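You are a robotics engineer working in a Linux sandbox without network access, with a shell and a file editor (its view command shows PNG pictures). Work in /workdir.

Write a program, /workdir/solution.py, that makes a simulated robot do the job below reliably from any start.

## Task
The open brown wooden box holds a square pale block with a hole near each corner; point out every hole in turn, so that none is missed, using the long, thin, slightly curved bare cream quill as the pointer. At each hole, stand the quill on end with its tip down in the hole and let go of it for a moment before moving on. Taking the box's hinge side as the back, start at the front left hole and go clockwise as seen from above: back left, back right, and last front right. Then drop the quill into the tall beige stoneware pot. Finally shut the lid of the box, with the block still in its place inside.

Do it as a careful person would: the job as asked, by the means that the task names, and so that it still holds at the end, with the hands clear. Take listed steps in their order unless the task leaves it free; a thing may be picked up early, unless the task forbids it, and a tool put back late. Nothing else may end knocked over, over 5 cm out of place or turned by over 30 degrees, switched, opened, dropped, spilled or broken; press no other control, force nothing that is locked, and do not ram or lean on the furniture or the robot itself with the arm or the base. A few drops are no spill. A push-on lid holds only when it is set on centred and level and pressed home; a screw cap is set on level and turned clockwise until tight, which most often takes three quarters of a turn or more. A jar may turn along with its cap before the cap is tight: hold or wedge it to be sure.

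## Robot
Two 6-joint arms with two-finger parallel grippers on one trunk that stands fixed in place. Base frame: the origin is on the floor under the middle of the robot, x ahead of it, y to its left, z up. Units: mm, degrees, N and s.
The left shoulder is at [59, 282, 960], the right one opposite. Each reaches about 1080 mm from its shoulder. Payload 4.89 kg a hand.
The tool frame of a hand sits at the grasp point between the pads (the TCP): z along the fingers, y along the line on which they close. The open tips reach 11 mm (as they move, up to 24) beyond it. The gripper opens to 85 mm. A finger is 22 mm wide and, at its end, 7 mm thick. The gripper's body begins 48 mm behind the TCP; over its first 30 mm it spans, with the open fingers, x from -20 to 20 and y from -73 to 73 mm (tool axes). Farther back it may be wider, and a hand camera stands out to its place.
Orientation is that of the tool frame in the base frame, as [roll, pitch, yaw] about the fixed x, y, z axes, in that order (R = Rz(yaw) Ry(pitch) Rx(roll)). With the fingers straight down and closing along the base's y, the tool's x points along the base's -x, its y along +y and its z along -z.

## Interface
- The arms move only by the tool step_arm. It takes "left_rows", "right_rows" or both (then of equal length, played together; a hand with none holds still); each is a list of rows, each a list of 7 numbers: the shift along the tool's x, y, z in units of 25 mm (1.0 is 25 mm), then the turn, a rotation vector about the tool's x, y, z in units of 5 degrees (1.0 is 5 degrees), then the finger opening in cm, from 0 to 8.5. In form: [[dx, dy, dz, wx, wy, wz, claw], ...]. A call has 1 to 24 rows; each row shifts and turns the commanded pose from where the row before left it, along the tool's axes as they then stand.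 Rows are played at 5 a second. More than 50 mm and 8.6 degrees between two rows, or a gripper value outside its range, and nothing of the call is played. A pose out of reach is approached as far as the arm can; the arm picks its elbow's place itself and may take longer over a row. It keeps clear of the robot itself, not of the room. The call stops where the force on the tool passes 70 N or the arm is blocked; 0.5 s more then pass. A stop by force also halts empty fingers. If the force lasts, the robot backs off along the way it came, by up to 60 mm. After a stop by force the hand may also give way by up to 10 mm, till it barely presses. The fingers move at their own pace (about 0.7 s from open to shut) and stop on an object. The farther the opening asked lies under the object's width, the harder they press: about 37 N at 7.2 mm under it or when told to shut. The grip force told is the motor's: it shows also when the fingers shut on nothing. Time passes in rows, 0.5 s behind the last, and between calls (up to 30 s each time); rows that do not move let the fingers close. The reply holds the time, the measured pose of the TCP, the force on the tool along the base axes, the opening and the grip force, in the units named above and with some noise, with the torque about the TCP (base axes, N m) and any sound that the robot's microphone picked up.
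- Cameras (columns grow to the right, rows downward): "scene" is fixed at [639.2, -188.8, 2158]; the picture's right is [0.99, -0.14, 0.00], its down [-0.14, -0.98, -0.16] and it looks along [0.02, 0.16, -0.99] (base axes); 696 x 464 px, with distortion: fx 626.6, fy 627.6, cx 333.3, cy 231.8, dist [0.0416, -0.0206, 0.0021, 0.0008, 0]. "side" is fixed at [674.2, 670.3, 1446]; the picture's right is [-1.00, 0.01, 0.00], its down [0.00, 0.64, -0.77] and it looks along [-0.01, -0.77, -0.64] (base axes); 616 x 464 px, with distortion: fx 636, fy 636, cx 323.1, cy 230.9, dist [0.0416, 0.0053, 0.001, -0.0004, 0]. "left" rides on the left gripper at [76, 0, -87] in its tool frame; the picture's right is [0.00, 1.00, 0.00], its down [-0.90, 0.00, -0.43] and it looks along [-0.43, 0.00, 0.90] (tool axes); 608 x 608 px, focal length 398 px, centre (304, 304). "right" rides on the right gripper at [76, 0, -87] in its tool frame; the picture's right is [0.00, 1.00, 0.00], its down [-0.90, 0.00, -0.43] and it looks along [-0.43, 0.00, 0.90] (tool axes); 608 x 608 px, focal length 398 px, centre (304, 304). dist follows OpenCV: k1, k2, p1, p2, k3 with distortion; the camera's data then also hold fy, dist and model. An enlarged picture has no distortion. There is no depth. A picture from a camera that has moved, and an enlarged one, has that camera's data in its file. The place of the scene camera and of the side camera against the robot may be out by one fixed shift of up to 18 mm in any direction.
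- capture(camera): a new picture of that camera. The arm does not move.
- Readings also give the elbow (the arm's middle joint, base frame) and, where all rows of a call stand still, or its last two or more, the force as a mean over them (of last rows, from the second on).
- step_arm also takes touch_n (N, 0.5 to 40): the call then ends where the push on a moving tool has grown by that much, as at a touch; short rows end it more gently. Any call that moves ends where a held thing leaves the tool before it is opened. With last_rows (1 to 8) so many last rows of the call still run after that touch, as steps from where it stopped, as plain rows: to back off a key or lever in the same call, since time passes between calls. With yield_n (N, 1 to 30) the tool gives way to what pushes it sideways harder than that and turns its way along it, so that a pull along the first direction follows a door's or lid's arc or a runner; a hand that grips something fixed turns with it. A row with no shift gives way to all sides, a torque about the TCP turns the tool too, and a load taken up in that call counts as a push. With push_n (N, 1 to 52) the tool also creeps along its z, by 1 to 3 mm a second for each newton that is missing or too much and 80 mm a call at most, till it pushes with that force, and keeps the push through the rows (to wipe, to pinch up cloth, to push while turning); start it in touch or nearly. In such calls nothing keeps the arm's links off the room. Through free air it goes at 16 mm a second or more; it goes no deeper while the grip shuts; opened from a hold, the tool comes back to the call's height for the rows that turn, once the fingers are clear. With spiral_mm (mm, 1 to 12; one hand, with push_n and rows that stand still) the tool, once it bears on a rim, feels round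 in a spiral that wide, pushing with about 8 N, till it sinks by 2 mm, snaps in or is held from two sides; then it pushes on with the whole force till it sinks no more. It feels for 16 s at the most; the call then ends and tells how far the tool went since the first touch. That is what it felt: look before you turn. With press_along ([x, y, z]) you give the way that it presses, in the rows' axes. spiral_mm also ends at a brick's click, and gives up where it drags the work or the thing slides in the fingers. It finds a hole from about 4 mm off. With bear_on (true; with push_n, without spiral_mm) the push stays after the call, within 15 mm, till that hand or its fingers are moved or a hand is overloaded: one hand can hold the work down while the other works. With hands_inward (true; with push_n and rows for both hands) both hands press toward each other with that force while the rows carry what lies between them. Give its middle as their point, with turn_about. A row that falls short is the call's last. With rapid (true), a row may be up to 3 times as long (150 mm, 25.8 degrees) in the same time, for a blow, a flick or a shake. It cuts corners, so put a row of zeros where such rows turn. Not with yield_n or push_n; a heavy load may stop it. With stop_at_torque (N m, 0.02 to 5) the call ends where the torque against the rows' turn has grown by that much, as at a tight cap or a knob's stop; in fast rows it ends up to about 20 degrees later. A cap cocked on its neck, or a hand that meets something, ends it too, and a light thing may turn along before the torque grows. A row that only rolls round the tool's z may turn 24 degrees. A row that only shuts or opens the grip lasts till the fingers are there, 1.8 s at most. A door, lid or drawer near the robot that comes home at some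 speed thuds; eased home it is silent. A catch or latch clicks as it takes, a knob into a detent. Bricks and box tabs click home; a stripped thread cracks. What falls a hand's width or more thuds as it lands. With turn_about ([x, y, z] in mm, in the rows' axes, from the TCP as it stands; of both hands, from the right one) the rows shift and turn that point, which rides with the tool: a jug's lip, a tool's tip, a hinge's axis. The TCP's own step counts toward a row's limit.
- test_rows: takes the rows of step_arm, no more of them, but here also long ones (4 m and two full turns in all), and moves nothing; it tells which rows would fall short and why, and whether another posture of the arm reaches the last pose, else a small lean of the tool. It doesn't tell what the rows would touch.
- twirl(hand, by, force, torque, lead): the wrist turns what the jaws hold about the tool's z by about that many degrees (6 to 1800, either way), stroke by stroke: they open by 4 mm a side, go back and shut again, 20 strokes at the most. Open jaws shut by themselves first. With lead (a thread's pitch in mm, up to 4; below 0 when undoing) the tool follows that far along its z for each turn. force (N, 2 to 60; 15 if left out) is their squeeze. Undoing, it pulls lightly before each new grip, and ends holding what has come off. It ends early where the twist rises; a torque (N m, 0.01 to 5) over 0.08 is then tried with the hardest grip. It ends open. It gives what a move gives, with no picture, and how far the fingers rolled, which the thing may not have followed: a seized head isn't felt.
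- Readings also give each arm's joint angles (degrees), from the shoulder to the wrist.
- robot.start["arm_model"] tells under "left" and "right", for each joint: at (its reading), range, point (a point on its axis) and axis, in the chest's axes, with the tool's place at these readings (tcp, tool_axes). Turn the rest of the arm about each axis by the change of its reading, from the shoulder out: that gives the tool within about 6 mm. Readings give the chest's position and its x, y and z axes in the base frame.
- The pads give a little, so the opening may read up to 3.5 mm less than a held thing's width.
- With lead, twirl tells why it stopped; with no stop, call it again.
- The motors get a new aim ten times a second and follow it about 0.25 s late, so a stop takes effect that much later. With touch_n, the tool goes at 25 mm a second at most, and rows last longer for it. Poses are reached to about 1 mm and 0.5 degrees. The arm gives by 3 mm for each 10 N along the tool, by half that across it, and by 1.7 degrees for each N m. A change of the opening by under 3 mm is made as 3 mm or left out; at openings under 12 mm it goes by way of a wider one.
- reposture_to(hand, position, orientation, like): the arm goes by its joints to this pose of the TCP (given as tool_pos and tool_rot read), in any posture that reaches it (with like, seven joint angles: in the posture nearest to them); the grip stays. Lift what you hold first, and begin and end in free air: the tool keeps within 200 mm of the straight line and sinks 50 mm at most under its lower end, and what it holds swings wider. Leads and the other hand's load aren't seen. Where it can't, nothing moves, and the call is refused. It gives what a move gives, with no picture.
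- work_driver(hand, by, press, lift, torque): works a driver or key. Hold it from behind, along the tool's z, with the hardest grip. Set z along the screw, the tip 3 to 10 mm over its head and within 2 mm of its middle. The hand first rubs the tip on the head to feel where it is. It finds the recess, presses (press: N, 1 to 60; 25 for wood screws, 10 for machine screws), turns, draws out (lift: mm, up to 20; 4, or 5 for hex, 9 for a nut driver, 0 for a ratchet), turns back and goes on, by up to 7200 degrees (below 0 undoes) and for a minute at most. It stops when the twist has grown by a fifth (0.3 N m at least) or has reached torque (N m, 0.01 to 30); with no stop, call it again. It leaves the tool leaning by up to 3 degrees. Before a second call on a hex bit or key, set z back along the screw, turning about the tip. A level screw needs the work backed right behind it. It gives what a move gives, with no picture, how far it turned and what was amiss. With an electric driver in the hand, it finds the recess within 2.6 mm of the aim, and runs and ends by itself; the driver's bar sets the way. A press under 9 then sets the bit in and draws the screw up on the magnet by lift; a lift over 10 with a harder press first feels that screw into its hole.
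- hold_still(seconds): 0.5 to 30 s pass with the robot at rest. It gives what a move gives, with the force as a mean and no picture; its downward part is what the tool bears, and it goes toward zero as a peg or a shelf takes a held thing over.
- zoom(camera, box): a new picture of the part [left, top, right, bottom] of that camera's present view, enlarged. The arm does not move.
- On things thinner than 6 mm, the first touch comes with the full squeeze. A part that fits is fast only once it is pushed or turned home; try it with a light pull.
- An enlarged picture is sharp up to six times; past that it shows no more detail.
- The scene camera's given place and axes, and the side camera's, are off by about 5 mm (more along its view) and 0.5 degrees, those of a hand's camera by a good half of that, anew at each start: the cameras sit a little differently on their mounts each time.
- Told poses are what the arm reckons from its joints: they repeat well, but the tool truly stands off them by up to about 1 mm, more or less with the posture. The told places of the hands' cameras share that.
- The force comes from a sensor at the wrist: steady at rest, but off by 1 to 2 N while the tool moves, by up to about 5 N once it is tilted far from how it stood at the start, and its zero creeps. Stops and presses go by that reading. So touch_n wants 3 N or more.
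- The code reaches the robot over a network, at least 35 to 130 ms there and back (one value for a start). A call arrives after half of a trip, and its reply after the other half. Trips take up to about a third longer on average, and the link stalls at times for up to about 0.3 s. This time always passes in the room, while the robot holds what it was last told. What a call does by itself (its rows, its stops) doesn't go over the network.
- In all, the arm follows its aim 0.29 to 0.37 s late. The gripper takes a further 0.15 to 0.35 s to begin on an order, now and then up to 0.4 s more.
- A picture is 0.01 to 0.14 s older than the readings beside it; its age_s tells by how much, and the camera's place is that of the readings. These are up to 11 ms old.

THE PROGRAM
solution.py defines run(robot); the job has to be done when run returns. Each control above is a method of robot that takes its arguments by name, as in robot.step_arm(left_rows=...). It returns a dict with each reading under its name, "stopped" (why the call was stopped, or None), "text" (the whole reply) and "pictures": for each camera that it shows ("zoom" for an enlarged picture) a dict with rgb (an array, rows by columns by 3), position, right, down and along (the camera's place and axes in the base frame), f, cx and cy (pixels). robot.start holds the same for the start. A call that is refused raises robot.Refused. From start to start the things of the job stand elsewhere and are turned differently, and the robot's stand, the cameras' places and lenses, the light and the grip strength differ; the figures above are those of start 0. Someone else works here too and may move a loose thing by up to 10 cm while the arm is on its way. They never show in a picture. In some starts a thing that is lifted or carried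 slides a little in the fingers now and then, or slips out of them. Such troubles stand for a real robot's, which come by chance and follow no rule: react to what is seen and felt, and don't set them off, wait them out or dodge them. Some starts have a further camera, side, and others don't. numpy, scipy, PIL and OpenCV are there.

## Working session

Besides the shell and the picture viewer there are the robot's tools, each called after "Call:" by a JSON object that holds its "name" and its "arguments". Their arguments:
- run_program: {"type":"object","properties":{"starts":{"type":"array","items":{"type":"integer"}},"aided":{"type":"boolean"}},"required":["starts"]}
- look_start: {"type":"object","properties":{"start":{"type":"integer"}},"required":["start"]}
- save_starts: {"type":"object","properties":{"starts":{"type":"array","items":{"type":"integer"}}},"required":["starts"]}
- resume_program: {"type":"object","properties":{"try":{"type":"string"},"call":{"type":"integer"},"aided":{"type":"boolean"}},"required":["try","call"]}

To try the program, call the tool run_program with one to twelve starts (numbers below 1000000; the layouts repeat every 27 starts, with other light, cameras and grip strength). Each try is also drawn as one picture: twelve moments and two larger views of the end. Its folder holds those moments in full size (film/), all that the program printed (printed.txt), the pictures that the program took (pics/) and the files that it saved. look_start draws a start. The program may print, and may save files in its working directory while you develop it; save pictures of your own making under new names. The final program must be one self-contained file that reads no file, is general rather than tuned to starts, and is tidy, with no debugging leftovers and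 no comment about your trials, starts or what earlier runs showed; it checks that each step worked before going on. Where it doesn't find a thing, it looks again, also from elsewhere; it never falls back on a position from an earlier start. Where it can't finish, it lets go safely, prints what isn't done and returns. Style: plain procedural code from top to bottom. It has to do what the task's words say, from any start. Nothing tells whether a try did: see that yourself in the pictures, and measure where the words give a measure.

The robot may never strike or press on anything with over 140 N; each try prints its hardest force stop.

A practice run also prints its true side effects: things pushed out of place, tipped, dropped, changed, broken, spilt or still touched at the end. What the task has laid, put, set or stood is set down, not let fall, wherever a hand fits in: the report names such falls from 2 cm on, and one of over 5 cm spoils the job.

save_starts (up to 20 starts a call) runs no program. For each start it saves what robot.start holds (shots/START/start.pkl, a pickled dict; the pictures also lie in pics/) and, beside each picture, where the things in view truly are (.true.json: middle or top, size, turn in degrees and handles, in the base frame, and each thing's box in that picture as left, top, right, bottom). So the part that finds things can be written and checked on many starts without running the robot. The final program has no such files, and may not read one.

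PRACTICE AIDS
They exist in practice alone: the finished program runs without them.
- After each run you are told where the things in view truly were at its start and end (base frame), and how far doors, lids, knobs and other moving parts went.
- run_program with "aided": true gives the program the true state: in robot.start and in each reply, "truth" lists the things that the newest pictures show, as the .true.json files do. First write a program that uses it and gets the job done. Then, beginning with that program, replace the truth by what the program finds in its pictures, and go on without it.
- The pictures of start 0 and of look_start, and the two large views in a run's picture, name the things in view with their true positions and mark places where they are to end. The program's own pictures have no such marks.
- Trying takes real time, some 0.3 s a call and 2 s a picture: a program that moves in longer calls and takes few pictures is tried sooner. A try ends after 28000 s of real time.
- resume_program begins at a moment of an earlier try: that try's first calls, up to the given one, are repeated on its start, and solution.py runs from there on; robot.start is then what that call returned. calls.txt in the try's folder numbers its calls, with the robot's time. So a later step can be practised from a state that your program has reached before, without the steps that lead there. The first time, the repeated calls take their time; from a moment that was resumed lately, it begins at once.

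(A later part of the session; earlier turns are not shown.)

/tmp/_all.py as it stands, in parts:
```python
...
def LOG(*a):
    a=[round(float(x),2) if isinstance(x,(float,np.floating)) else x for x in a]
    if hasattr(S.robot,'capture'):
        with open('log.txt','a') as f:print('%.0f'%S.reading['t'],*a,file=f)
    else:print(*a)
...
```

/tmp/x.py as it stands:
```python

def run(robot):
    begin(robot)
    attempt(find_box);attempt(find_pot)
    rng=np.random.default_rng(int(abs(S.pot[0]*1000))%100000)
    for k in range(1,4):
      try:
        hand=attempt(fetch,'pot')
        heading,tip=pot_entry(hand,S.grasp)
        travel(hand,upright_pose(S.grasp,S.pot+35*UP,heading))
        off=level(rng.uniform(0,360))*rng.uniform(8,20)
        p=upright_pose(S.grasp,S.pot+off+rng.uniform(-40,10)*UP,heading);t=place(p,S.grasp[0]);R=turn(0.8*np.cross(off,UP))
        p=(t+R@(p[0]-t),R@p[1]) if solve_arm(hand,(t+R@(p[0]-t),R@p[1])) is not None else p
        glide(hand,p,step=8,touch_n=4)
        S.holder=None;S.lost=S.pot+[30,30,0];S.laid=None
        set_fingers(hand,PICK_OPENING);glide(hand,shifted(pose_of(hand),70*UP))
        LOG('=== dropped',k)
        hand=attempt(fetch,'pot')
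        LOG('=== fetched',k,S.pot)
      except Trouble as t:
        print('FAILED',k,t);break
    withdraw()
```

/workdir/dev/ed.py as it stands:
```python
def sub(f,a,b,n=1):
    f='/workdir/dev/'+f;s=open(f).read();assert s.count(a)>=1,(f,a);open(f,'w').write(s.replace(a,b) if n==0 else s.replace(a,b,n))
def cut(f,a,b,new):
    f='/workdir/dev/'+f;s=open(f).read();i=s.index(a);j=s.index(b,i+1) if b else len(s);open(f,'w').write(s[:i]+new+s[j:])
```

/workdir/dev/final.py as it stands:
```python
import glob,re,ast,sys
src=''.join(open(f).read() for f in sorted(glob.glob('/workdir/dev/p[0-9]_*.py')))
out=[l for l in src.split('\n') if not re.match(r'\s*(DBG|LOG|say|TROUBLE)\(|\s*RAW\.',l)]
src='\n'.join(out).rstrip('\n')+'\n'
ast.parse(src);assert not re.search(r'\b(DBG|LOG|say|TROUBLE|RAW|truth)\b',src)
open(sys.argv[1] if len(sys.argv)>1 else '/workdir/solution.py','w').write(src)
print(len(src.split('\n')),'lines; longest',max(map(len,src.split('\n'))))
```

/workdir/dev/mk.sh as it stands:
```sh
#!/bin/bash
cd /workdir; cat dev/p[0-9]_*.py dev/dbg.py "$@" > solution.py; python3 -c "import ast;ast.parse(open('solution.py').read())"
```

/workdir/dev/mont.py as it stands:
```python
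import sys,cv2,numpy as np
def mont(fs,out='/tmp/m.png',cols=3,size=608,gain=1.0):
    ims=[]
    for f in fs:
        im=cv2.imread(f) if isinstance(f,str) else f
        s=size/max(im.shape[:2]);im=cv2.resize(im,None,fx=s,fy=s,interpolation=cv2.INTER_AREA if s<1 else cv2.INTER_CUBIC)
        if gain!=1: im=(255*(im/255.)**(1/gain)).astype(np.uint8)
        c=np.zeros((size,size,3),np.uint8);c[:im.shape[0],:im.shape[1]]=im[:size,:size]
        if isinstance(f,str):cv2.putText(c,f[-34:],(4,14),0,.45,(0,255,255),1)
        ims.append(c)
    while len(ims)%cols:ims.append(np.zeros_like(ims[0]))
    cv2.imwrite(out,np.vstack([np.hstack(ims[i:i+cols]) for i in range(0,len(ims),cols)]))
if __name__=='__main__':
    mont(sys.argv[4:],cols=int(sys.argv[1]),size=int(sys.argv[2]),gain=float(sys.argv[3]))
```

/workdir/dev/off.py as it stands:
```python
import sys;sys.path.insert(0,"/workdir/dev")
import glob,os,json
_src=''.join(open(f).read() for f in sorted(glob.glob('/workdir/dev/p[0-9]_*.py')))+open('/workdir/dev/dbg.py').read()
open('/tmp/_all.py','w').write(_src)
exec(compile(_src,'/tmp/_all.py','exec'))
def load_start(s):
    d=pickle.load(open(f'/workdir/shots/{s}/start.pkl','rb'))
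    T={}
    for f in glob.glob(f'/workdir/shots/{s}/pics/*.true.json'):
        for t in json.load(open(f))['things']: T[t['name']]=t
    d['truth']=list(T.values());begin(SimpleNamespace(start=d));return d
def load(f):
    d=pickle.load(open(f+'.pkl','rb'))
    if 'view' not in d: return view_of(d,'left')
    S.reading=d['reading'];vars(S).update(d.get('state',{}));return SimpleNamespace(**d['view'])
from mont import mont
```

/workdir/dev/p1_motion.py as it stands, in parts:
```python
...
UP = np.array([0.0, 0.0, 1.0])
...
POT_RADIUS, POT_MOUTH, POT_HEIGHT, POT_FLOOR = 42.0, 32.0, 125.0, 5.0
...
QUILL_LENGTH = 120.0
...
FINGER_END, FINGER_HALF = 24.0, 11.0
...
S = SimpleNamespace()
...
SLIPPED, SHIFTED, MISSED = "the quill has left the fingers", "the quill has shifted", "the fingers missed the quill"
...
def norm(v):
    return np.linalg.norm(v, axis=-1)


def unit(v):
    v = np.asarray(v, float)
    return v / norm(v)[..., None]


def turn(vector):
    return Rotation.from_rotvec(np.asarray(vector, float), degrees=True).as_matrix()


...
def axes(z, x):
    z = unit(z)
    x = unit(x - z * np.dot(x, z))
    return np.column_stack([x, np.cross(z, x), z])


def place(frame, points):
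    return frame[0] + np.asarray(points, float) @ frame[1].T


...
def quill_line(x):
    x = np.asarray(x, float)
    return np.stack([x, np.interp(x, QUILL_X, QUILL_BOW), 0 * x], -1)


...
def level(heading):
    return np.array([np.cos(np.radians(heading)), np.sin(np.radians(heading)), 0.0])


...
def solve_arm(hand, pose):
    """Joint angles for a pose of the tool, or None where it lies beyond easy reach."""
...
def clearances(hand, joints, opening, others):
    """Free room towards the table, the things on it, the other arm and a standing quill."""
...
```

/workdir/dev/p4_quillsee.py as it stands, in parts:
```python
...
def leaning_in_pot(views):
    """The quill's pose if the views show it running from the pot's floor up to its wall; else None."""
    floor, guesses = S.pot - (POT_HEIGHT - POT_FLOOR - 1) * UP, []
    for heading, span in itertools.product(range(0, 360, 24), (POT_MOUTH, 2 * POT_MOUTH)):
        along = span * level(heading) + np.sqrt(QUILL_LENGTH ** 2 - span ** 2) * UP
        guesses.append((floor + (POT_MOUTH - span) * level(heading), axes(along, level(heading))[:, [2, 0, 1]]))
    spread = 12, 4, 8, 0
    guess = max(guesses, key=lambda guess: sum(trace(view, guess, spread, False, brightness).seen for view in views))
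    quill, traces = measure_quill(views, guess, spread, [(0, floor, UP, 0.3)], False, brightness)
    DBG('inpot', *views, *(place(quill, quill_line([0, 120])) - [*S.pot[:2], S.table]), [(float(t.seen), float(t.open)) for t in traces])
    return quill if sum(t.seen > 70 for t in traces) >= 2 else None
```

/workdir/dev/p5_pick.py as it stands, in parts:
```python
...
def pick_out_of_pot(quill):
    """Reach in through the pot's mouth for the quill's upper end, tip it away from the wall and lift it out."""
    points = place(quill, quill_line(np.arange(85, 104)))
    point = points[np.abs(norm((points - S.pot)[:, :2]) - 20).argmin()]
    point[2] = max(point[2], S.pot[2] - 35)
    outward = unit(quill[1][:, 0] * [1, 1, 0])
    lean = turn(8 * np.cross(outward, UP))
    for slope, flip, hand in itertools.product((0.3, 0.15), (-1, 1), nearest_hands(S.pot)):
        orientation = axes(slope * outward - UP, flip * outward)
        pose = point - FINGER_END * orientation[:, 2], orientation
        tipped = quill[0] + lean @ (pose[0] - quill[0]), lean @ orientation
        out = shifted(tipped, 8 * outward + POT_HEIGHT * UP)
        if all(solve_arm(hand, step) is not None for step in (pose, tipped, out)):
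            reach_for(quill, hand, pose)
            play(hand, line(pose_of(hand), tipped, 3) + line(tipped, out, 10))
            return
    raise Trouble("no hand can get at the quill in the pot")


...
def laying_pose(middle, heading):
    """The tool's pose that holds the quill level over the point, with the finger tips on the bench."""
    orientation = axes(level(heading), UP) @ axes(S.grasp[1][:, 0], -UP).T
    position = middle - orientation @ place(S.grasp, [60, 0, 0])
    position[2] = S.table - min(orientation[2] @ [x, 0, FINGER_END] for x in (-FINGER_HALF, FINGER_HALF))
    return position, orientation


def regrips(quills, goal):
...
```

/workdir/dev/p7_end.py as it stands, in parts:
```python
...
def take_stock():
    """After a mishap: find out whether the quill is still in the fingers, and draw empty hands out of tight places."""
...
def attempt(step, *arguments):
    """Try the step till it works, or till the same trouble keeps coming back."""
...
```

```bash
cd /workdir; cat > /tmp/e.py <<'E'
exec(open('/workdir/dev/ed.py').read())
sub('p5_pick.py','''    points = place(quill, quill_line(np.arange(85, 104)))
    point = points[np.abs(norm((points - S.pot)[:, :2]) - 20).argmin()]
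    point[2] = max(point[2], S.pot[2] - 35)
    outward = unit(quill[1][:, 0] * [1, 1, 0])
    lean = turn(8 * np.cross(outward, UP))
''','''    points = place(quill, quill_line(np.arange(QUILL_LENGTH)))
    depth = 35
    aside = (points[np.abs(S.pot[2] - depth - points[:, 2]).argmin()] - S.pot) * [1, 1, 0]
    outward = unit(aside)
    point, lean = S.pot + min(norm(aside), 20) * outward - depth * UP, turn(8 * np.cross(outward, UP))
''')
sub('p5_pick.py','''    points = place(quill, quill_line(np.arange(QUILL_LENGTH)))
    depth = 35
''','''    points, depth = place(quill, quill_line(np.arange(QUILL_LENGTH))), 35
''')
sub('p5_pick.py','''    """The tool's pose that holds the quill level over the point, with the finger tips on the bench."""
    orientation = axes(level(heading), UP) @ axes(S.grasp[1][:, 0], -UP).T
''','''    """The tool's pose that holds the quill level over the point, with the finger tips on the bench.

    A quill that points nearly along the fingers meets the bench aslant, and turns level between the pads.
    """
    along = S.grasp[1][:, 0] / norm(S.grasp[1][:2, 0])
    orientation = axes(level(heading), UP) @ axes([*along[:2], np.clip(along[2], -0.85, 0.85)], -UP).T
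''')
sub('p4_quillsee.py','itertools.product(range(0, 360, 24), (POT_MOUTH, 2 * POT_MOUTH))','itertools.product(range(0, 360, 24), (10, POT_MOUTH, 2 * POT_MOUTH))')
E
python3 /tmp/e.py; python3 - <<'E'
s=open('/tmp/x.py').read()
s=s.replace("R=turn(0.8*np.cross(off,UP))","R=turn(rng.uniform(0.5,1.6)*np.cross(off,UP))").replace("hand=attempt(fetch,'pot')\n        LOG('=== fetched'","hand=attempt(fetch,'pot')\n        print('fetched',k)\n        LOG('=== fetched'")
open('/tmp/x.py','w').write(s)
E
bash dev/mk.sh /tmp/x.py
```

```text
(no output)
```

Call:
{"name": "run_program", "arguments": {"starts": [4001,4002,4003,4009,4011]}}

```text
start 4001: the program ran to its end; ended at 158 s after 82 calls; force stops 0; side effects: none; picture: runs/063_start4001/film.png
truly, at the start (base frame, mm): curved long quill middle [682.0, 106.0, 762.0], turned 26.0 degrees; first jig hole top [761.0, 269.0, 771.0], turned -90.0 degrees; third jig hole top [799.0, 269.0, 771.0], turned -90.0 degrees; fourth jig hole top [799.0, 231.0, 771.0], turned -90.0 degrees; second jig hole top [761.0, 231.0, 771.0], turned -90.0 degrees; stoneware feather pot middle [775.0, -81.0, 822.0], turned -115.0 degrees; chair box lid middle [832.0, 250.0, 882.0], turned to 92.1 degrees (shut 0.0, open 105.0)
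truly, at the end (base frame, mm): curved long quill middle [842.0, 145.0, 762.0], turned -162.0 degrees; first jig hole top [761.0, 269.0, 771.0], turned -90.0 degrees; third jig hole top [799.0, 269.0, 771.0], turned -90.0 degrees; fourth jig hole top [799.0, 231.0, 771.0], turned -90.0 degrees; second jig hole top [761.0, 231.0, 771.0], turned -90.0 degrees; stoneware feather pot middle [775.0, -81.0, 822.0], turned -115.0 degrees; chair box lid middle [832.0, 250.0, 882.0], turned to 92.1 degrees (shut 0.0, open 105.0)
truly, parts that move: chair box lid turns from 0 (shut) to 105 (open) degrees: 92.1 at the start, 92.1 to 92.1 on the way, 92.1 at the end
FAILED 1 the quill has left the fingers
Trouble: the quill has left the fingers

start 4002: the program ran to its end; ended at 216 s after 142 calls; force stops 0; side effects: quill upright curved is still touched; picture: runs/063_start4002/film.png
truly, at the start (base frame, mm): curved long quill middle [723.0, -129.0, 762.0], turned -98.0 degrees; first jig hole top [861.0, 219.0, 771.0], turned -90.0 degrees; third jig hole top [899.0, 219.0, 771.0], turned -90.0 degrees; fourth jig hole top [899.0, 181.0, 771.0], turned -90.0 degrees; second jig hole top [861.0, 181.0, 771.0], turned -90.0 degrees; stoneware feather pot middle [917.0, -386.0, 822.0], turned -125.0 degrees; chair box lid middle [932.0, 200.0, 882.0], turned to 92.1 degrees (shut 0.0, open 105.0)
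truly, at the end (base frame, mm): curved long quill middle [452.0, -482.0, 1085.0], turned 0.0 degrees; first jig hole top [861.0, 219.0, 771.0], turned -90.0 degrees; third jig hole top [899.0, 219.0, 771.0], turned -90.0 degrees; fourth jig hole top [899.0, 181.0, 771.0], turned -90.0 degrees; second jig hole top [861.0, 181.0, 771.0], turned -90.0 degrees; stoneware feather pot middle [917.0, -386.0, 822.0], turned -125.0 degrees; chair box lid middle [932.0, 200.0, 882.0], turned to 92.1 degrees (shut 0.0, open 105.0)
truly, parts that move: chair box lid turns from 0 (shut) to 105 (open) degrees: 92.1 at the start, 92.1 to 92.1 on the way, 92.1 at the end
Trouble: there is no free place to lay the quill
Trouble: there is no free place to lay the quill
Trouble: there is no free place to lay the quill
FAILED 1 there is no free place to lay the quill
Trouble: there is no free place to lay the quill
Trouble: there is no free place to lay the quill
Trouble: there is no free place to lay the quill
The hands couldn't be cleared (there is no free place to lay the quill).

start 4003: the program ran to its end; ended at 206 s after 135 calls; force stops 0; side effects: quill upright curved is still touched; picture: runs/063_start4003/film.png
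truly, at the start (base frame, mm): curved long quill middle [702.0, -178.0, 762.0], turned -136.0 degrees; first jig hole top [811.0, 219.0, 771.0], turned -90.0 degrees; third jig hole top [849.0, 219.0, 771.0], turned -90.0 degrees; fourth jig hole top [849.0, 181.0, 771.0], turned -90.0 degrees; second jig hole top [811.0, 181.0, 771.0], turned -90.0 degrees; stoneware feather pot middle [749.0, -331.0, 822.0], turned -178.0 degrees; chair box lid middle [882.0, 200.0, 882.0], turned to 92.1 degrees (shut 0.0, open 105.0)
truly, at the end (base frame, mm): curved long quill middle [460.0, -481.0, 1084.0], turned -1.0 degrees; first jig hole top [811.0, 219.0, 771.0], turned -90.0 degrees; third jig hole top [849.0, 219.0, 771.0], turned -90.0 degrees; fourth jig hole top [849.0, 181.0, 771.0], turned -90.0 degrees; second jig hole top [811.0, 181.0, 771.0], turned -90.0 degrees; stoneware feather pot middle [749.0, -331.0, 822.0], turned -178.0 degrees; chair box lid middle [882.0, 200.0, 882.0], turned to 92.1 degrees (shut 0.0, open 105.0)
truly, parts that move: chair box lid turns from 0 (shut) to 105 (open) degrees: 92.1 at the start, 92.1 to 92.1 on the way, 92.1 at the end
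Trouble: there is no free place to lay the quill
Trouble: there is no free place to lay the quill
Trouble: there is no free place to lay the quill
FAILED 1 there is no free place to lay the quill
Trouble: there is no free place to lay the quill
Trouble: there is no free place to lay the quill
Trouble: there is no free place to lay the quill
The hands couldn't be cleared (there is no free place to lay the quill).

start 4009: the program ran to its end; ended at 217 s after 137 calls; force stops 0; side effects: quill upright curved is still touched; picture: runs/063_start4009/film.png
truly, at the start (base frame, mm): curved long quill middle [778.0, 14.0, 762.0], turned -34.0 degrees; first jig hole top [861.0, 219.0, 771.0], turned -90.0 degrees; third jig hole top [899.0, 219.0, 771.0], turned -90.0 degrees; fourth jig hole top [899.0, 181.0, 771.0], turned -90.0 degrees; second jig hole top [861.0, 181.0, 771.0], turned -90.0 degrees; stoneware feather pot middle [796.0, -381.0, 822.0], turned 108.0 degrees; chair box lid middle [932.0, 200.0, 882.0], turned to 92.1 degrees (shut 0.0, open 105.0)
truly, at the end (base frame, mm): curved long quill middle [455.0, -483.0, 1085.0], turned 4.0 degrees; first jig hole top [861.0, 219.0, 771.0], turned -90.0 degrees; third jig hole top [899.0, 219.0, 771.0], turned -90.0 degrees; fourth jig hole top [899.0, 181.0, 771.0], turned -90.0 degrees; second jig hole top [861.0, 181.0, 771.0], turned -90.0 degrees; stoneware feather pot middle [796.0, -381.0, 822.0], turned 108.0 degrees; chair box lid middle [932.0, 200.0, 882.0], turned to 92.1 degrees (shut 0.0, open 105.0)
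truly, parts that move: chair box lid turns from 0 (shut) to 105 (open) degrees: 92.1 at the start, 92.1 to 92.1 on the way, 92.1 at the end
Trouble: there is no free place to lay the quill
Trouble: there is no free place to lay the quill
Trouble: there is no free place to lay the quill
FAILED 1 there is no free place to lay the quill
Trouble: there is no free place to lay the quill
Trouble: there is no free place to lay the quill
Trouble: there is no free place to lay the quill
The hands couldn't be cleared (there is no free place to lay the quill).

start 4011: the program ran to its end; ended at 201 s after 118 calls; force stops 0; side effects: none; picture: runs/063_start4011/film.png
truly, at the start (base frame, mm): curved long quill middle [712.0, 139.0, 762.0], turned 29.0 degrees; first jig hole top [811.0, 169.0, 771.0], turned -90.0 degrees; third jig hole top [849.0, 169.0, 771.0], turned -90.0 degrees; fourth jig hole top [849.0, 131.0, 771.0], turned -90.0 degrees; second jig hole top [811.0, 131.0, 771.0], turned -90.0 degrees; stoneware feather pot middle [785.0, -69.0, 822.0], turned -116.0 degrees; chair box lid middle [882.0, 150.0, 882.0], turned to 92.1 degrees (shut 0.0, open 105.0)
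truly, at the end (base frame, mm): curved long quill middle [862.0, 35.0, 764.0], turned 5.0 degrees; first jig hole top [811.0, 169.0, 771.0], turned -90.0 degrees; third jig hole top [849.0, 169.0, 771.0], turned -90.0 degrees; fourth jig hole top [849.0, 131.0, 771.0], turned -90.0 degrees; second jig hole top [811.0, 131.0, 771.0], turned -90.0 degrees; stoneware feather pot middle [785.0, -69.0, 822.0], turned -116.0 degrees; chair box lid middle [882.0, 150.0, 882.0], turned to 92.1 degrees (shut 0.0, open 105.0)
truly, parts that move: chair box lid turns from 0 (shut) to 105 (open) degrees: 92.1 at the start, 92.1 to 92.1 on the way, 92.1 at the end
Trouble: the quill is no longer where it was seen
FAILED 1 the quill has left the fingers
Trouble: the quill has left the fingers
```

```bash
cd /workdir; for s in 4002 4003 4009 4011; do echo "== $s"; grep -vE '^[0-9]+ (over|ident|cal|box|block|pot|trouble|search|fallen) ' runs/063_start$s/log.txt | cut -c1-150 | head -9; done; cat > /tmp/t.py <<'E'
exec(open('/workdir/dev/off.py').read()); load_start(4021)
for s in (4002,4003,4009):
    f=sorted(glob.glob('runs/063_start%d/*trouble.pkl'%s))[0]
    v=load(f[:-4]);hand=S.holder
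    print(S.grasp[1][:,0],S.grasp[0])
    for heading in (0,60,120,180,240,300):
        pose=laying_pose(np.array([S.box[0][0]-40,-150,762]),heading);q=solve_arm(hand,pose)
        print(heading,None if q is None else clearances(hand,q,14,None))
E
python3 /tmp/t.py
```

```text
== 4002
126 grip right (100.0, 20, 0)
133 lying 029 [ 722.26 -129.41  760.9 ] -100.06 116.0 116.0 [120.0, 0.0]
135 lying 030 [ 721.79 -129.14  760.89] -99.98 116.0 116.0 [120.0, 0.0]
143 pinched | right F [-1.0, -0.2, 3.0] w 2.8 19.8
158 === dropped 1
169 inpot 031 032 033 [-12.16  -1.28   6.  ] [ 28.9   -8.18 118.55] [(115.0, 115.5), (112.0, 115.5), (115.5, 115.5)]
185 reached [ 1.89  0.18 -3.  ] | right F [0.1, -0.6, 0.1] w 13.6 0.0
189 pinched | right F [0.5, -0.5, 0.2] w 3.2 20.9
193 TROUBLE fetch there is no free place to lay the quill
== 4003
116 grip right (100.0, 20, 0)
123 lying 024 [ 701.29 -177.73  761.92] -137.77 116.0 116.0 [120.0, 0.0]
125 lying 025 [ 701.13 -177.72  761.91] -137.81 116.0 116.0 [120.0, 0.0]
133 pinched | right F [-0.3, 0.6, 2.7] w 2.8 37.6
149 === dropped 1
162 inpot 026 027 028 [2.06 0.03 6.  ] [ 14.2  -26.86 122.32] [(115.5, 115.5), (113.5, 115.5), (115.5, 115.5)]
176 reached [ 0.    0.18 -3.52] | right F [-0.6, 0.2, -0.6] w 14.5 0.0
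180 pinched | right F [-1.0, 0.7, -0.3] w 3.2 39.4
185 TROUBLE fetch there is no free place to lay the quill
== 4009
 [ 929.82 -453.8   884.67]] [ 796.01 -381.11  884.67]
122 grip right (100.0, 20, 0)
133 lying 024 [778.01  13.25 761.56] -35.41 116.0 116.0 [120.0, 0.0]
135 lying 025 [777.9   13.44 761.55] -35.43 116.0 116.0 [120.0, 0.0]
144 pinched | right F [2.1, 0.9, 2.9] w 2.7 22.8
160 === dropped 1
170 inpot 026 027 028 [-4.96  2.29  6.  ] [ 21.49 -22.14 120.47] [(115.5, 115.5), (115.5, 115.5), (115.5, 115.5)]
185 reached [ 0.38 -0.63 -2.96] | right F [-0.2, 0.8, 1.4] w 13.9 0.1
189 pinched | right F [-0.1, 0.8, 1.2] w 3.7 23.7
== 4011
103 grip left (60, 0, 0)
112 lying 022 [712.35 138.06 761.48] 27.27 116.0 116.0 [120.0, 0.0]
114 lying 023 [712.61 138.   761.48] 27.21 116.0 116.0 [120.0, 0.0]
122 pinched | left F [0.3, 0.0, 3.1] w 4.4 38.7
132 laid [-0.07 -0.35  0.61] [771.45 289.17 762.09] | left F [0.1, 0.4, 0.7] w 4.4 38.7
141 grip left (100.0, 20, 0)
148 lying 026 [773.19 287.94 761.48] 46.88 116.0 116.0 [120.0, 0.0]
149 lying 027 [773.19 287.94 761.49] 46.88 3.5 115.5 []
152 TROUBLE fetch the quill is no longer where it was seen
[-0.6   0.06 -0.8 ] [54.54 -5.98 92.25]
0 None
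60 None
120 [-12.38 118.11 500.   500.  ]
180 [-12.38 186.16 500.   500.  ]
240 [-12.38  96.58 500.   500.  ]
300 [-12.38  26.95 500.   500.  ]
[-0.51 -0.03 -0.86] [41.35  2.22 95.59]
0 None
60 None
120 [-23.61 103.74 500.   500.  ]
180 None
240 [-23.61  -7.71 500.   500.  ]
300 [-23.61  35.58 500.   500.  ]
[-0.56 -0.01 -0.83] [48.46 -1.12 94.  ]
0 None
60 None
120 [-17.84 123.15 500.   500.  ]
180 None
240 [-17.84  27.72 500.   500.  ]
300 [-17.84  73.02 500.   500.  ]
```

```bash
cd /workdir; cat > /tmp/e.py <<'E'
exec(open('/workdir/dev/ed.py').read())
sub('p5_pick.py','''    A quill that points nearly along the fingers meets the bench aslant, and turns level between the pads.
''','''    A quill that points nearly along the fingers can only be set down aslant, on its far end.
''')
sub('p5_pick.py','''    position[2] = S.table - min(orientation[2] @ [x, 0, FINGER_END] for x in (-FINGER_HALF, FINGER_HALF))
''','''    tips = np.array([[-FINGER_HALF, 0, FINGER_END], [FINGER_HALF, 0, FINGER_END]])
    ends = place(S.grasp, quill_line([0, QUILL_LENGTH]))
    position[2] = S.table - min(*tips @ orientation[2], *ends @ orientation[2] + 1)
''')
E
python3 /tmp/e.py; python3 /tmp/t.py | grep -v None; python3 - <<'E'
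s=open('/tmp/x.py').read()
s=s.replace("print('FAILED',k,t);break","print('FAILED',k,t)\n        if str(t)!=SLIPPED:break\n        take_stock()")
open('/tmp/x.py','w').write(s)
E
bash dev/mk.sh /tmp/x.py
```

```text
[-0.6   0.06 -0.8 ] [54.54 -5.98 92.25]
120 [ -4.   118.25 500.   500.  ]
180 [ -4.   186.16 500.   500.  ]
240 [ -4.    96.58 500.   500.  ]
300 [ -4.    31.68 500.   500.  ]
[-0.51 -0.03 -0.86] [41.35  2.22 95.59]
120 [ -4.   103.74 500.   500.  ]
240 [ -4.    -7.66 500.   500.  ]
300 [ -4.    35.58 500.   500.  ]
[-0.56 -0.01 -0.83] [48.46 -1.12 94.  ]
120 [ -4.   124.56 500.   500.  ]
240 [ -4.  34. 500. 500.]
300 [ -4.    80.73 500.   500.  ]
```

Call:
{"name": "run_program", "arguments": {"starts": [4001,4002,4003,4009]}}

```text
start 4001: the program ran to its end; ended at 434 s after 194 calls; force stops 0; side effects: none; picture: runs/064_start4001/film.png
truly, at the start (base frame, mm): curved long quill middle [682.0, 106.0, 762.0], turned 26.0 degrees; first jig hole top [761.0, 269.0, 771.0], turned -90.0 degrees; third jig hole top [799.0, 269.0, 771.0], turned -90.0 degrees; fourth jig hole top [799.0, 231.0, 771.0], turned -90.0 degrees; second jig hole top [761.0, 231.0, 771.0], turned -90.0 degrees; stoneware feather pot middle [775.0, -81.0, 822.0], turned -115.0 degrees; chair box lid middle [832.0, 250.0, 882.0], turned to 92.1 degrees (shut 0.0, open 105.0)
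truly, at the end (base frame, mm): curved long quill middle [720.0, -150.0, 762.0], turned -64.0 degrees; first jig hole top [761.0, 269.0, 771.0], turned -90.0 degrees; third jig hole top [799.0, 269.0, 771.0], turned -90.0 degrees; fourth jig hole top [799.0, 231.0, 771.0], turned -90.0 degrees; second jig hole top [761.0, 231.0, 771.0], turned -90.0 degrees; stoneware feather pot middle [775.0, -81.0, 822.0], turned -114.0 degrees; chair box lid middle [832.0, 250.0, 882.0], turned to 92.1 degrees (shut 0.0, open 105.0)
truly, parts that move: chair box lid turns from 0 (shut) to 105 (open) degrees: 92.1 at the start, 92.1 to 92.1 on the way, 92.1 at the end
fetched 1
fetched 2
fetched 3

start 4002: the program ran to its end; ended at 428 s after 202 calls; force stops 0; side effects: none; picture: runs/064_start4002/film.png
truly, at the start (base frame, mm): curved long quill middle [723.0, -129.0, 762.0], turned -98.0 degrees; first jig hole top [861.0, 219.0, 771.0], turned -90.0 degrees; third jig hole top [899.0, 219.0, 771.0], turned -90.0 degrees; fourth jig hole top [899.0, 181.0, 771.0], turned -90.0 degrees; second jig hole top [861.0, 181.0, 771.0], turned -90.0 degrees; stoneware feather pot middle [917.0, -386.0, 822.0], turned -125.0 degrees; chair box lid middle [932.0, 200.0, 882.0], turned to 92.1 degrees (shut 0.0, open 105.0)
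truly, at the end (base frame, mm): curved long quill middle [817.0, -429.0, 764.0], turned -62.0 degrees; first jig hole top [861.0, 219.0, 771.0], turned -90.0 degrees; third jig hole top [899.0, 219.0, 771.0], turned -90.0 degrees; fourth jig hole top [899.0, 181.0, 771.0], turned -90.0 degrees; second jig hole top [861.0, 181.0, 771.0], turned -90.0 degrees; stoneware feather pot middle [917.0, -386.0, 822.0], turned -125.0 degrees; chair box lid middle [932.0, 200.0, 882.0], turned to 92.1 degrees (shut 0.0, open 105.0)
truly, parts that move: chair box lid turns from 0 (shut) to 105 (open) degrees: 92.1 at the start, 92.1 to 92.1 on the way, 92.1 at the end
fetched 1
fetched 2
fetched 3

start 4003: the program ran to its end; ended at 429 s after 198 calls; force stops 0; side effects: none; picture: runs/064_start4003/film.png
truly, at the start (base frame, mm): curved long quill middle [702.0, -178.0, 762.0], turned -136.0 degrees; first jig hole top [811.0, 219.0, 771.0], turned -90.0 degrees; third jig hole top [849.0, 219.0, 771.0], turned -90.0 degrees; fourth jig hole top [849.0, 181.0, 771.0], turned -90.0 degrees; second jig hole top [811.0, 181.0, 771.0], turned -90.0 degrees; stoneware feather pot middle [749.0, -331.0, 822.0], turned -178.0 degrees; chair box lid middle [882.0, 200.0, 882.0], turned to 92.1 degrees (shut 0.0, open 105.0)
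truly, at the end (base frame, mm): curved long quill middle [812.0, -270.0, 764.0], turned 129.0 degrees; first jig hole top [811.0, 219.0, 771.0], turned -90.0 degrees; third jig hole top [849.0, 219.0, 771.0], turned -90.0 degrees; fourth jig hole top [849.0, 181.0, 771.0], turned -90.0 degrees; second jig hole top [811.0, 181.0, 771.0], turned -90.0 degrees; stoneware feather pot middle [749.0, -331.0, 822.0], turned -178.0 degrees; chair box lid middle [882.0, 200.0, 882.0], turned to 92.1 degrees (shut 0.0, open 105.0)
truly, parts that move: chair box lid turns from 0 (shut) to 105 (open) degrees: 92.1 at the start, 92.1 to 92.1 on the way, 92.1 at the end
fetched 1
fetched 2
fetched 3

start 4009: the program ran to its end; ended at 442 s after 198 calls; force stops 0; side effects: none; picture: runs/064_start4009/film.png
truly, at the start (base frame, mm): curved long quill middle [778.0, 14.0, 762.0], turned -34.0 degrees; first jig hole top [861.0, 219.0, 771.0], turned -90.0 degrees; third jig hole top [899.0, 219.0, 771.0], turned -90.0 degrees; fourth jig hole top [899.0, 181.0, 771.0], turned -90.0 degrees; second jig hole top [861.0, 181.0, 771.0], turned -90.0 degrees; stoneware feather pot middle [796.0, -381.0, 822.0], turned 108.0 degrees; chair box lid middle [932.0, 200.0, 882.0], turned to 92.1 degrees (shut 0.0, open 105.0)
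truly, at the end (base frame, mm): curved long quill middle [860.0, -325.0, 764.0], turned 114.0 degrees; first jig hole top [861.0, 219.0, 771.0], turned -90.0 degrees; third jig hole top [899.0, 219.0, 771.0], turned -90.0 degrees; fourth jig hole top [899.0, 181.0, 771.0], turned -90.0 degrees; second jig hole top [861.0, 181.0, 771.0], turned -90.0 degrees; stoneware feather pot middle [796.0, -381.0, 822.0], turned 108.0 degrees; chair box lid middle [932.0, 200.0, 882.0], turned to 92.1 degrees (shut 0.0, open 105.0)
truly, parts that move: chair box lid turns from 0 (shut) to 105 (open) degrees: 92.1 at the start, 92.1 to 92.1 on the way, 92.1 at the end
fetched 1
fetched 2
fetched 3
```

```bash
cd /workdir; bash dev/mk.sh
```

```text
(no output)
```

Call:
{"name": "run_program", "arguments": {"starts": [4021,4026,4027,4028,4029,4030,4031,4032,4033,4034,4035,4036]}}

```text
start 4021: the program ran to its end; ended at 613 s after 333 calls; force stops 0; side effects: none; picture: runs/065_start4021/film.png
truly, at the start (base frame, mm): curved long quill middle [689.0, -204.0, 762.0], turned -173.0 degrees; first jig hole top [761.0, 219.0, 771.0], turned -90.0 degrees; third jig hole top [799.0, 219.0, 771.0], turned -90.0 degrees; fourth jig hole top [799.0, 181.0, 771.0], turned -90.0 degrees; second jig hole top [761.0, 181.0, 771.0], turned -90.0 degrees; stoneware feather pot middle [675.0, -120.0, 822.0], turned 76.0 degrees; chair box lid middle [832.0, 200.0, 882.0], turned to 92.1 degrees (shut 0.0, open 105.0)
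truly, at the end (base frame, mm): curved long quill middle [662.0, -109.0, 823.0], turned 129.0 degrees; first jig hole top [755.0, 215.0, 771.0], turned -91.0 degrees; third jig hole top [793.0, 214.0, 771.0], turned -91.0 degrees; fourth jig hole top [792.0, 176.0, 771.0], turned -91.0 degrees; second jig hole top [754.0, 177.0, 771.0], turned -91.0 degrees; stoneware feather pot middle [675.0, -120.0, 822.0], turned 76.0 degrees; chair box lid middle [772.0, 200.0, 835.0], turned to -0.0 degrees (shut 0.0, open 105.0)
truly, parts that move: chair box lid turns from 0 (shut) to 105 (open) degrees: 92.1 at the start, -0 to 93.3 on the way, -0 at the end
Trouble: the quill has shifted
Trouble: the quill has left the fingers
Trouble: the quill has shifted
Trouble: the quill has shifted
Done.

start 4026: the program ran to its end; ended at 384 s after 184 calls; force stops 0; side effects: none; picture: runs/065_start4026/film.png
truly, at the start (base frame, mm): curved long quill middle [770.0, -152.0, 762.0], turned -180.0 degrees; first jig hole top [761.0, 169.0, 771.0], turned -90.0 degrees; third jig hole top [799.0, 169.0, 771.0], turned -90.0 degrees; fourth jig hole top [799.0, 131.0, 771.0], turned -90.0 degrees; second jig hole top [761.0, 131.0, 771.0], turned -90.0 degrees; stoneware feather pot middle [799.0, -315.0, 822.0], turned 139.0 degrees; chair box lid middle [832.0, 150.0, 882.0], turned to 92.1 degrees (shut 0.0, open 105.0)
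truly, at the end (base frame, mm): curved long quill middle [798.0, -300.0, 823.0], turned 86.0 degrees; first jig hole top [759.0, 170.0, 771.0], turned -89.0 degrees; third jig hole top [797.0, 170.0, 771.0], turned -89.0 degrees; fourth jig hole top [797.0, 132.0, 771.0], turned -89.0 degrees; second jig hole top [759.0, 132.0, 771.0], turned -89.0 degrees; stoneware feather pot middle [799.0, -315.0, 822.0], turned 139.0 degrees; chair box lid middle [773.0, 149.0, 835.0], turned to -0.0 degrees (shut 0.0, open 105.0)
truly, parts that move: chair box lid turns from 0 (shut) to 105 (open) degrees: 92.1 at the start, -0 to 93 on the way, -0 at the end
Done.

start 4027: the program ran to its end; ended at 613 s after 355 calls; force stops 0; side effects: none; picture: runs/065_start4027/film.png
truly, at the start (base frame, mm): curved long quill middle [839.0, -55.0, 762.0], turned 37.0 degrees; first jig hole top [811.0, 219.0, 771.0], turned -90.0 degrees; third jig hole top [849.0, 219.0, 771.0], turned -90.0 degrees; fourth jig hole top [849.0, 181.0, 771.0], turned -90.0 degrees; second jig hole top [811.0, 181.0, 771.0], turned -90.0 degrees; stoneware feather pot middle [695.0, -189.0, 822.0], turned -68.0 degrees; chair box lid middle [882.0, 200.0, 882.0], turned to 92.1 degrees (shut 0.0, open 105.0)
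truly, at the end (base frame, mm): curved long quill middle [684.0, -199.0, 823.0], turned -141.0 degrees; first jig hole top [806.0, 219.0, 771.0], turned -89.0 degrees; third jig hole top [844.0, 220.0, 771.0], turned -89.0 degrees; fourth jig hole top [845.0, 182.0, 771.0], turned -89.0 degrees; second jig hole top [807.0, 181.0, 771.0], turned -89.0 degrees; stoneware feather pot middle [695.0, -189.0, 822.0], turned -68.0 degrees; chair box lid middle [823.0, 200.0, 835.0], turned to -0.0 degrees (shut 0.0, open 105.0)
truly, parts that move: chair box lid turns from 0 (shut) to 105 (open) degrees: 92.1 at the start, 0 to 93.1 on the way, -0 at the end
Trouble: the quill has left the fingers
Trouble: the quill has left the fingers
Trouble: the quill has left the fingers
Done.

start 4028: the program ran to its end; ended at 400 s after 191 calls; force stops 0; side effects: none; picture: runs/065_start4028/film.png
truly, at the start (base frame, mm): curved long quill middle [682.0, 106.0, 762.0], turned 26.0 degrees; first jig hole top [761.0, 269.0, 771.0], turned -90.0 degrees; third jig hole top [799.0, 269.0, 771.0], turned -90.0 degrees; fourth jig hole top [799.0, 231.0, 771.0], turned -90.0 degrees; second jig hole top [761.0, 231.0, 771.0], turned -90.0 degrees; stoneware feather pot middle [775.0, -81.0, 822.0], turned -115.0 degrees; chair box lid middle [832.0, 250.0, 882.0], turned to 92.1 degrees (shut 0.0, open 105.0)
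truly, at the end (base frame, mm): curved long quill middle [761.0, -72.0, 823.0], turned 137.0 degrees; first jig hole top [760.0, 274.0, 771.0], turned -87.0 degrees; third jig hole top [798.0, 276.0, 771.0], turned -87.0 degrees; fourth jig hole top [800.0, 238.0, 771.0], turned -87.0 degrees; second jig hole top [762.0, 236.0, 771.0], turned -87.0 degrees; stoneware feather pot middle [775.0, -81.0, 822.0], turned -115.0 degrees; chair box lid middle [775.0, 250.0, 835.0], turned to -0.0 degrees (shut 0.0, open 105.0)
truly, parts that move: chair box lid turns from 0 (shut) to 105 (open) degrees: 92.1 at the start, -0 to 93.1 on the way, -0 at the end
Done.

start 4029: the program ran to its end; ended at 558 s after 274 calls; force stops 0; side effects: none; picture: runs/065_start4029/film.png
truly, at the start (base frame, mm): curved long quill middle [723.0, -129.0, 762.0], turned -98.0 degrees; first jig hole top [861.0, 219.0, 771.0], turned -90.0 degrees; third jig hole top [899.0, 219.0, 771.0], turned -90.0 degrees; fourth jig hole top [899.0, 181.0, 771.0], turned -90.0 degrees; second jig hole top [861.0, 181.0, 771.0], turned -90.0 degrees; stoneware feather pot middle [917.0, -386.0, 822.0], turned -125.0 degrees; chair box lid middle [932.0, 200.0, 882.0], turned to 92.1 degrees (shut 0.0, open 105.0)
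truly, at the end (base frame, mm): curved long quill middle [904.0, -396.0, 823.0], turned -152.0 degrees; first jig hole top [860.0, 224.0, 771.0], turned -90.0 degrees; third jig hole top [898.0, 224.0, 771.0], turned -90.0 degrees; fourth jig hole top [898.0, 186.0, 771.0], turned -90.0 degrees; second jig hole top [860.0, 186.0, 771.0], turned -90.0 degrees; stoneware feather pot middle [917.0, -386.0, 822.0], turned -125.0 degrees; chair box lid middle [872.0, 200.0, 835.0], turned to -0.0 degrees (shut 0.0, open 105.0)
truly, parts that move: chair box lid turns from 0 (shut) to 105 (open) degrees: 92.1 at the start, -0 to 93.1 on the way, -0 at the end
Trouble: the quill has left the fingers
Done.

start 4030: the program ran to its end; ended at 396 s after 187 calls; force stops 0; side effects: none; picture: runs/065_start4030/film.png
truly, at the start (base frame, mm): curved long quill middle [702.0, -178.0, 762.0], turned -136.0 degrees; first jig hole top [811.0, 219.0, 771.0], turned -90.0 degrees; third jig hole top [849.0, 219.0, 771.0], turned -90.0 degrees; fourth jig hole top [849.0, 181.0, 771.0], turned -90.0 degrees; second jig hole top [811.0, 181.0, 771.0], turned -90.0 degrees; stoneware feather pot middle [749.0, -331.0, 822.0], turned -178.0 degrees; chair box lid middle [882.0, 200.0, 882.0], turned to 92.1 degrees (shut 0.0, open 105.0)
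truly, at the end (base frame, mm): curved long quill middle [734.0, -328.0, 823.0], turned 164.0 degrees; first jig hole top [809.0, 222.0, 771.0], turned -88.0 degrees; third jig hole top [847.0, 224.0, 771.0], turned -88.0 degrees; fourth jig hole top [848.0, 186.0, 771.0], turned -88.0 degrees; second jig hole top [810.0, 184.0, 771.0], turned -88.0 degrees; stoneware feather pot middle [749.0, -331.0, 822.0], turned -178.0 degrees; chair box lid middle [823.0, 201.0, 835.0], turned to -0.0 degrees (shut 0.0, open 105.0)
truly, parts that move: chair box lid turns from 0 (shut) to 105 (open) degrees: 92.1 at the start, -0 to 93.2 on the way, -0 at the end
Done.

start 4031: the program ran to its end; ended at 463 s after 226 calls; force stops 0; side effects: none; picture: runs/065_start4031/film.png
truly, at the start (base frame, mm): curved long quill middle [890.0, -144.0, 762.0], turned 78.0 degrees; first jig hole top [811.0, 269.0, 771.0], turned -90.0 degrees; third jig hole top [849.0, 269.0, 771.0], turned -90.0 degrees; fourth jig hole top [849.0, 231.0, 771.0], turned -90.0 degrees; second jig hole top [811.0, 231.0, 771.0], turned -90.0 degrees; stoneware feather pot middle [864.0, -334.0, 822.0], turned -122.0 degrees; chair box lid middle [882.0, 250.0, 882.0], turned to 92.1 degrees (shut 0.0, open 105.0)
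truly, at the end (base frame, mm): curved long quill middle [850.0, -343.0, 823.0], turned -152.0 degrees; first jig hole top [810.0, 274.0, 771.0], turned -90.0 degrees; third jig hole top [848.0, 274.0, 771.0], turned -90.0 degrees; fourth jig hole top [848.0, 236.0, 771.0], turned -90.0 degrees; second jig hole top [810.0, 236.0, 771.0], turned -90.0 degrees; stoneware feather pot middle [864.0, -334.0, 822.0], turned -122.0 degrees; chair box lid middle [823.0, 250.0, 835.0], turned to -0.0 degrees (shut 0.0, open 105.0)
truly, parts that move: chair box lid turns from 0 (shut) to 105 (open) degrees: 92.1 at the start, -0 to 93.1 on the way, -0 at the end
Done.

start 4032: the program ran to its end; ended at 440 s after 215 calls; force stops 0; side effects: none; picture: runs/065_start4032/film.png
truly, at the start (base frame, mm): curved long quill middle [744.0, -121.0, 762.0], turned -159.0 degrees; first jig hole top [761.0, 219.0, 771.0], turned -90.0 degrees; third jig hole top [799.0, 219.0, 771.0], turned -90.0 degrees; fourth jig hole top [799.0, 181.0, 771.0], turned -90.0 degrees; second jig hole top [761.0, 181.0, 771.0], turned -90.0 degrees; stoneware feather pot middle [663.0, -214.0, 822.0], turned 78.0 degrees; chair box lid middle [832.0, 200.0, 882.0], turned to 92.1 degrees (shut 0.0, open 105.0); wooden chair box middle [780.0, 200.0, 795.0], turned -90.0 degrees; four-hole leg jig middle [780.0, 200.0, 774.0], turned -90.0 degrees
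truly, at the end (base frame, mm): curved long quill middle [659.0, -198.0, 823.0], turned 99.0 degrees; first jig hole top [760.0, 220.0, 771.0], turned -90.0 degrees; third jig hole top [798.0, 220.0, 771.0], turned -90.0 degrees; fourth jig hole top [798.0, 182.0, 771.0], turned -90.0 degrees; second jig hole top [760.0, 182.0, 771.0], turned -90.0 degrees; stoneware feather pot middle [663.0, -214.0, 822.0], turned 78.0 degrees; chair box lid middle [772.0, 199.0, 835.0], turned to -0.0 degrees (shut 0.0, open 105.0)
truly, parts that move: chair box lid turns from 0 (shut) to 105 (open) degrees: 92.1 at the start, 0 to 93.1 on the way, -0 at the end
Done.

start 4033: the program ran to its end; ended at 389 s after 182 calls; force stops 0; side effects: none; picture: runs/065_start4033/film.png
truly, at the start (base frame, mm): curved long quill middle [732.0, -13.0, 762.0], turned 121.0 degrees; first jig hole top [811.0, 169.0, 771.0], turned -90.0 degrees; third jig hole top [849.0, 169.0, 771.0], turned -90.0 degrees; fourth jig hole top [849.0, 131.0, 771.0], turned -90.0 degrees; second jig hole top [811.0, 131.0, 771.0], turned -90.0 degrees; stoneware feather pot middle [793.0, -282.0, 822.0], turned 132.0 degrees; chair box lid middle [882.0, 150.0, 882.0], turned to 92.1 degrees (shut 0.0, open 105.0)
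truly, at the end (base frame, mm): curved long quill middle [786.0, -268.0, 823.0], turned 104.0 degrees; first jig hole top [811.0, 173.0, 771.0], turned -90.0 degrees; third jig hole top [849.0, 173.0, 771.0], turned -90.0 degrees; fourth jig hole top [849.0, 135.0, 771.0], turned -90.0 degrees; second jig hole top [811.0, 135.0, 771.0], turned -90.0 degrees; stoneware feather pot middle [793.0, -282.0, 822.0], turned 132.0 degrees; chair box lid middle [822.0, 150.0, 835.0], turned to -0.0 degrees (shut 0.0, open 105.0)
truly, parts that move: chair box lid turns from 0 (shut) to 105 (open) degrees: 92.1 at the start, 0 to 93.1 on the way, -0 at the end
Done.

start 4034: the program ran to its end; ended at 442 s after 221 calls; force stops 0; side effects: none; picture: runs/065_start4034/film.png
truly, at the start (base frame, mm): curved long quill middle [680.0, -1.0, 762.0], turned -162.0 degrees; first jig hole top [761.0, 169.0, 771.0], turned -90.0 degrees; third jig hole top [799.0, 169.0, 771.0], turned -90.0 degrees; fourth jig hole top [799.0, 131.0, 771.0], turned -90.0 degrees; second jig hole top [761.0, 131.0, 771.0], turned -90.0 degrees; stoneware feather pot middle [713.0, -175.0, 822.0], turned 145.0 degrees; chair box lid middle [832.0, 150.0, 882.0], turned to 92.1 degrees (shut 0.0, open 105.0)
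truly, at the end (base frame, mm): curved long quill middle [717.0, -161.0, 823.0], turned 65.0 degrees; first jig hole top [755.0, 169.0, 771.0], turned -91.0 degrees; third jig hole top [793.0, 169.0, 771.0], turned -91.0 degrees; fourth jig hole top [793.0, 131.0, 771.0], turned -91.0 degrees; second jig hole top [755.0, 131.0, 771.0], turned -91.0 degrees; stoneware feather pot middle [713.0, -175.0, 822.0], turned 145.0 degrees; chair box lid middle [771.0, 149.0, 835.0], turned to -0.0 degrees (shut 0.0, open 105.0)
truly, parts that move: chair box lid turns from 0 (shut) to 105 (open) degrees: 92.1 at the start, -0 to 93.4 on the way, -0 at the end
Trouble: the quill has left the fingers
Done.

start 4035: the program ran to its end; ended at 442 s after 212 calls; force stops 0; side effects: none; picture: runs/065_start4035/film.png
truly, at the start (base frame, mm): curved long quill middle [743.0, 23.0, 762.0], turned -166.0 degrees; first jig hole top [861.0, 269.0, 771.0], turned -90.0 degrees; third jig hole top [899.0, 269.0, 771.0], turned -90.0 degrees; fourth jig hole top [899.0, 231.0, 771.0], turned -90.0 degrees; second jig hole top [861.0, 231.0, 771.0], turned -90.0 degrees; stoneware feather pot middle [784.0, -150.0, 822.0], turned -41.0 degrees; chair box lid middle [932.0, 250.0, 882.0], turned to 92.1 degrees (shut 0.0, open 105.0)
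truly, at the end (base frame, mm): curved long quill middle [771.0, -140.0, 823.0], turned 130.0 degrees; first jig hole top [858.0, 268.0, 771.0], turned -91.0 degrees; third jig hole top [896.0, 267.0, 771.0], turned -91.0 degrees; fourth jig hole top [895.0, 229.0, 771.0], turned -91.0 degrees; second jig hole top [857.0, 230.0, 771.0], turned -91.0 degrees; stoneware feather pot middle [784.0, -150.0, 822.0], turned -41.0 degrees; chair box lid middle [872.0, 250.0, 835.0], turned to -0.0 degrees (shut 0.0, open 105.0)
truly, parts that move: chair box lid turns from 0 (shut) to 105 (open) degrees: 92.1 at the start, -0 to 93.2 on the way, -0 at the end
Done.

start 4036: the program ran to its end; ended at 431 s after 225 calls; force stops 0; side effects: none; picture: runs/065_start4036/film.png
truly, at the start (base frame, mm): curved long quill middle [778.0, 14.0, 762.0], turned -34.0 degrees; first jig hole top [861.0, 219.0, 771.0], turned -90.0 degrees; third jig hole top [899.0, 219.0, 771.0], turned -90.0 degrees; fourth jig hole top [899.0, 181.0, 771.0], turned -90.0 degrees; second jig hole top [861.0, 181.0, 771.0], turned -90.0 degrees; stoneware feather pot middle [796.0, -381.0, 822.0], turned 108.0 degrees; chair box lid middle [932.0, 200.0, 882.0], turned to 92.1 degrees (shut 0.0, open 105.0)
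truly, at the end (base frame, mm): curved long quill middle [782.0, -376.0, 823.0], turned 158.0 degrees; first jig hole top [858.0, 223.0, 771.0], turned -90.0 degrees; third jig hole top [896.0, 223.0, 771.0], turned -90.0 degrees; fourth jig hole top [896.0, 185.0, 771.0], turned -90.0 degrees; second jig hole top [858.0, 185.0, 771.0], turned -90.0 degrees; stoneware feather pot middle [796.0, -381.0, 822.0], turned 107.0 degrees; chair box lid middle [872.0, 200.0, 835.0], turned to -0.0 degrees (shut 0.0, open 105.0)
truly, parts that move: chair box lid turns from 0 (shut) to 105 (open) degrees: 92.1 at the start, -0 to 93.1 on the way, -0 at the end
Trouble: the quill has left the fingers
Done.
```

```bash
cd /workdir; grep -h inpot runs/065_*/log.txt | sed 's/.*\] \[(/[(/' | cut -c1-70; cat dev/stands.py | head -30; python3 dev/final.py; python3 /tmp/lint.py; wc solution.py; git diff --no-index --stat dev/final_v2.txt solution.py | tail -1
```

```text
[(115.5, 115.5), (107.0, 115.5), (104.0, 115.5)]
[(115.5, 115.5), (102.0, 115.5), (115.5, 115.5)]
[(115.5, 115.5), (114.5, 115.5), (114.5, 115.5)]
[(108.5, 108.5), (102.5, 111.0), (96.0, 109.5)]
[(115.5, 115.5), (81.0, 115.5), (95.5, 115.5)]
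[(115.5, 115.5), (94.0, 115.5)]
[(112.0, 115.5), (89.0, 115.5), (78.5, 115.5)]
[(108.5, 114.5), (92.0, 114.0), (110.5, 110.5)]
[(115.0, 115.5), (115.5, 115.5)]
[(115.5, 115.5), (115.5, 115.5), (115.5, 115.5)]
[(115.5, 115.5), (100.5, 115.5), (99.5, 115.5)]
[(115.5, 115.5), (92.5, 115.5), (104.0, 115.5)]
"""Montage of the watcher's picture after each release: rows = tries, columns = releases in time order."""
import sys,glob,cv2,json,numpy as np
rows=[]
for d in sys.argv[1:]:
    C=[l.split() for l in open(d+'/calls.txt')];C=[(int(c[0]),float(c[1]),c[3]) for c in C]
    pics=sorted(p for p in glob.glob(d+'/pics/*.png') if '/000_' not in p)
    shots=[i for i,c in enumerate(C) if c[2] in('zoom','capture')]
    assert len(shots)==len(pics),(len(shots),len(pics))
    P=dict(zip(shots,pics));row=[]
    for i in shots:
        if i+1 in P and i+2 not in P and all(C[i-k][2]=='step_arm' for k in(1,2,3,4)):
            dt=[C[i-k][1]-C[i-k-1][1] for k in(1,2,3)]
            if 3.1<dt[0]<3.9 and 1.2<dt[1]<2.6 and 1.2<dt[2]<2.6:
                im=cv2.imread(P[i+1]);j=json.load(open(P[i+1][:-3]+'json'))
                # turn the picture so that the hinge side (+x) is up
                a=np.degrees(np.arctan2(j['right'][0],-j['down'][0]))
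                im=cv2.warpAffine(im,cv2.getRotationMatrix2D((304,304),a,1),(608,608))
                im=(255*(cv2.resize(im,(330,330),interpolation=cv2.INTER_AREA)/255.)**.6).astype(np.uint8)
                cv2.putText(im,'%s t=%.0f'%(d.split('start')[1],C[i][1]),(3,16),0,.55,(0,255,255),1);row.append(im)
    rows.append(row)
n=max(map(len,rows))
cv2.imwrite('/tmp/m.png',np.vstack([np.hstack(r+[np.zeros((330,330,3),np.uint8)]*(n-len(r))) for r in rows]))
print([len(r) for r in rows])
1918 lines; longest 125
unused top {'run'}
S never read set() never set set()
 1917 11917 91211 solution.pybash: git: command not found
```

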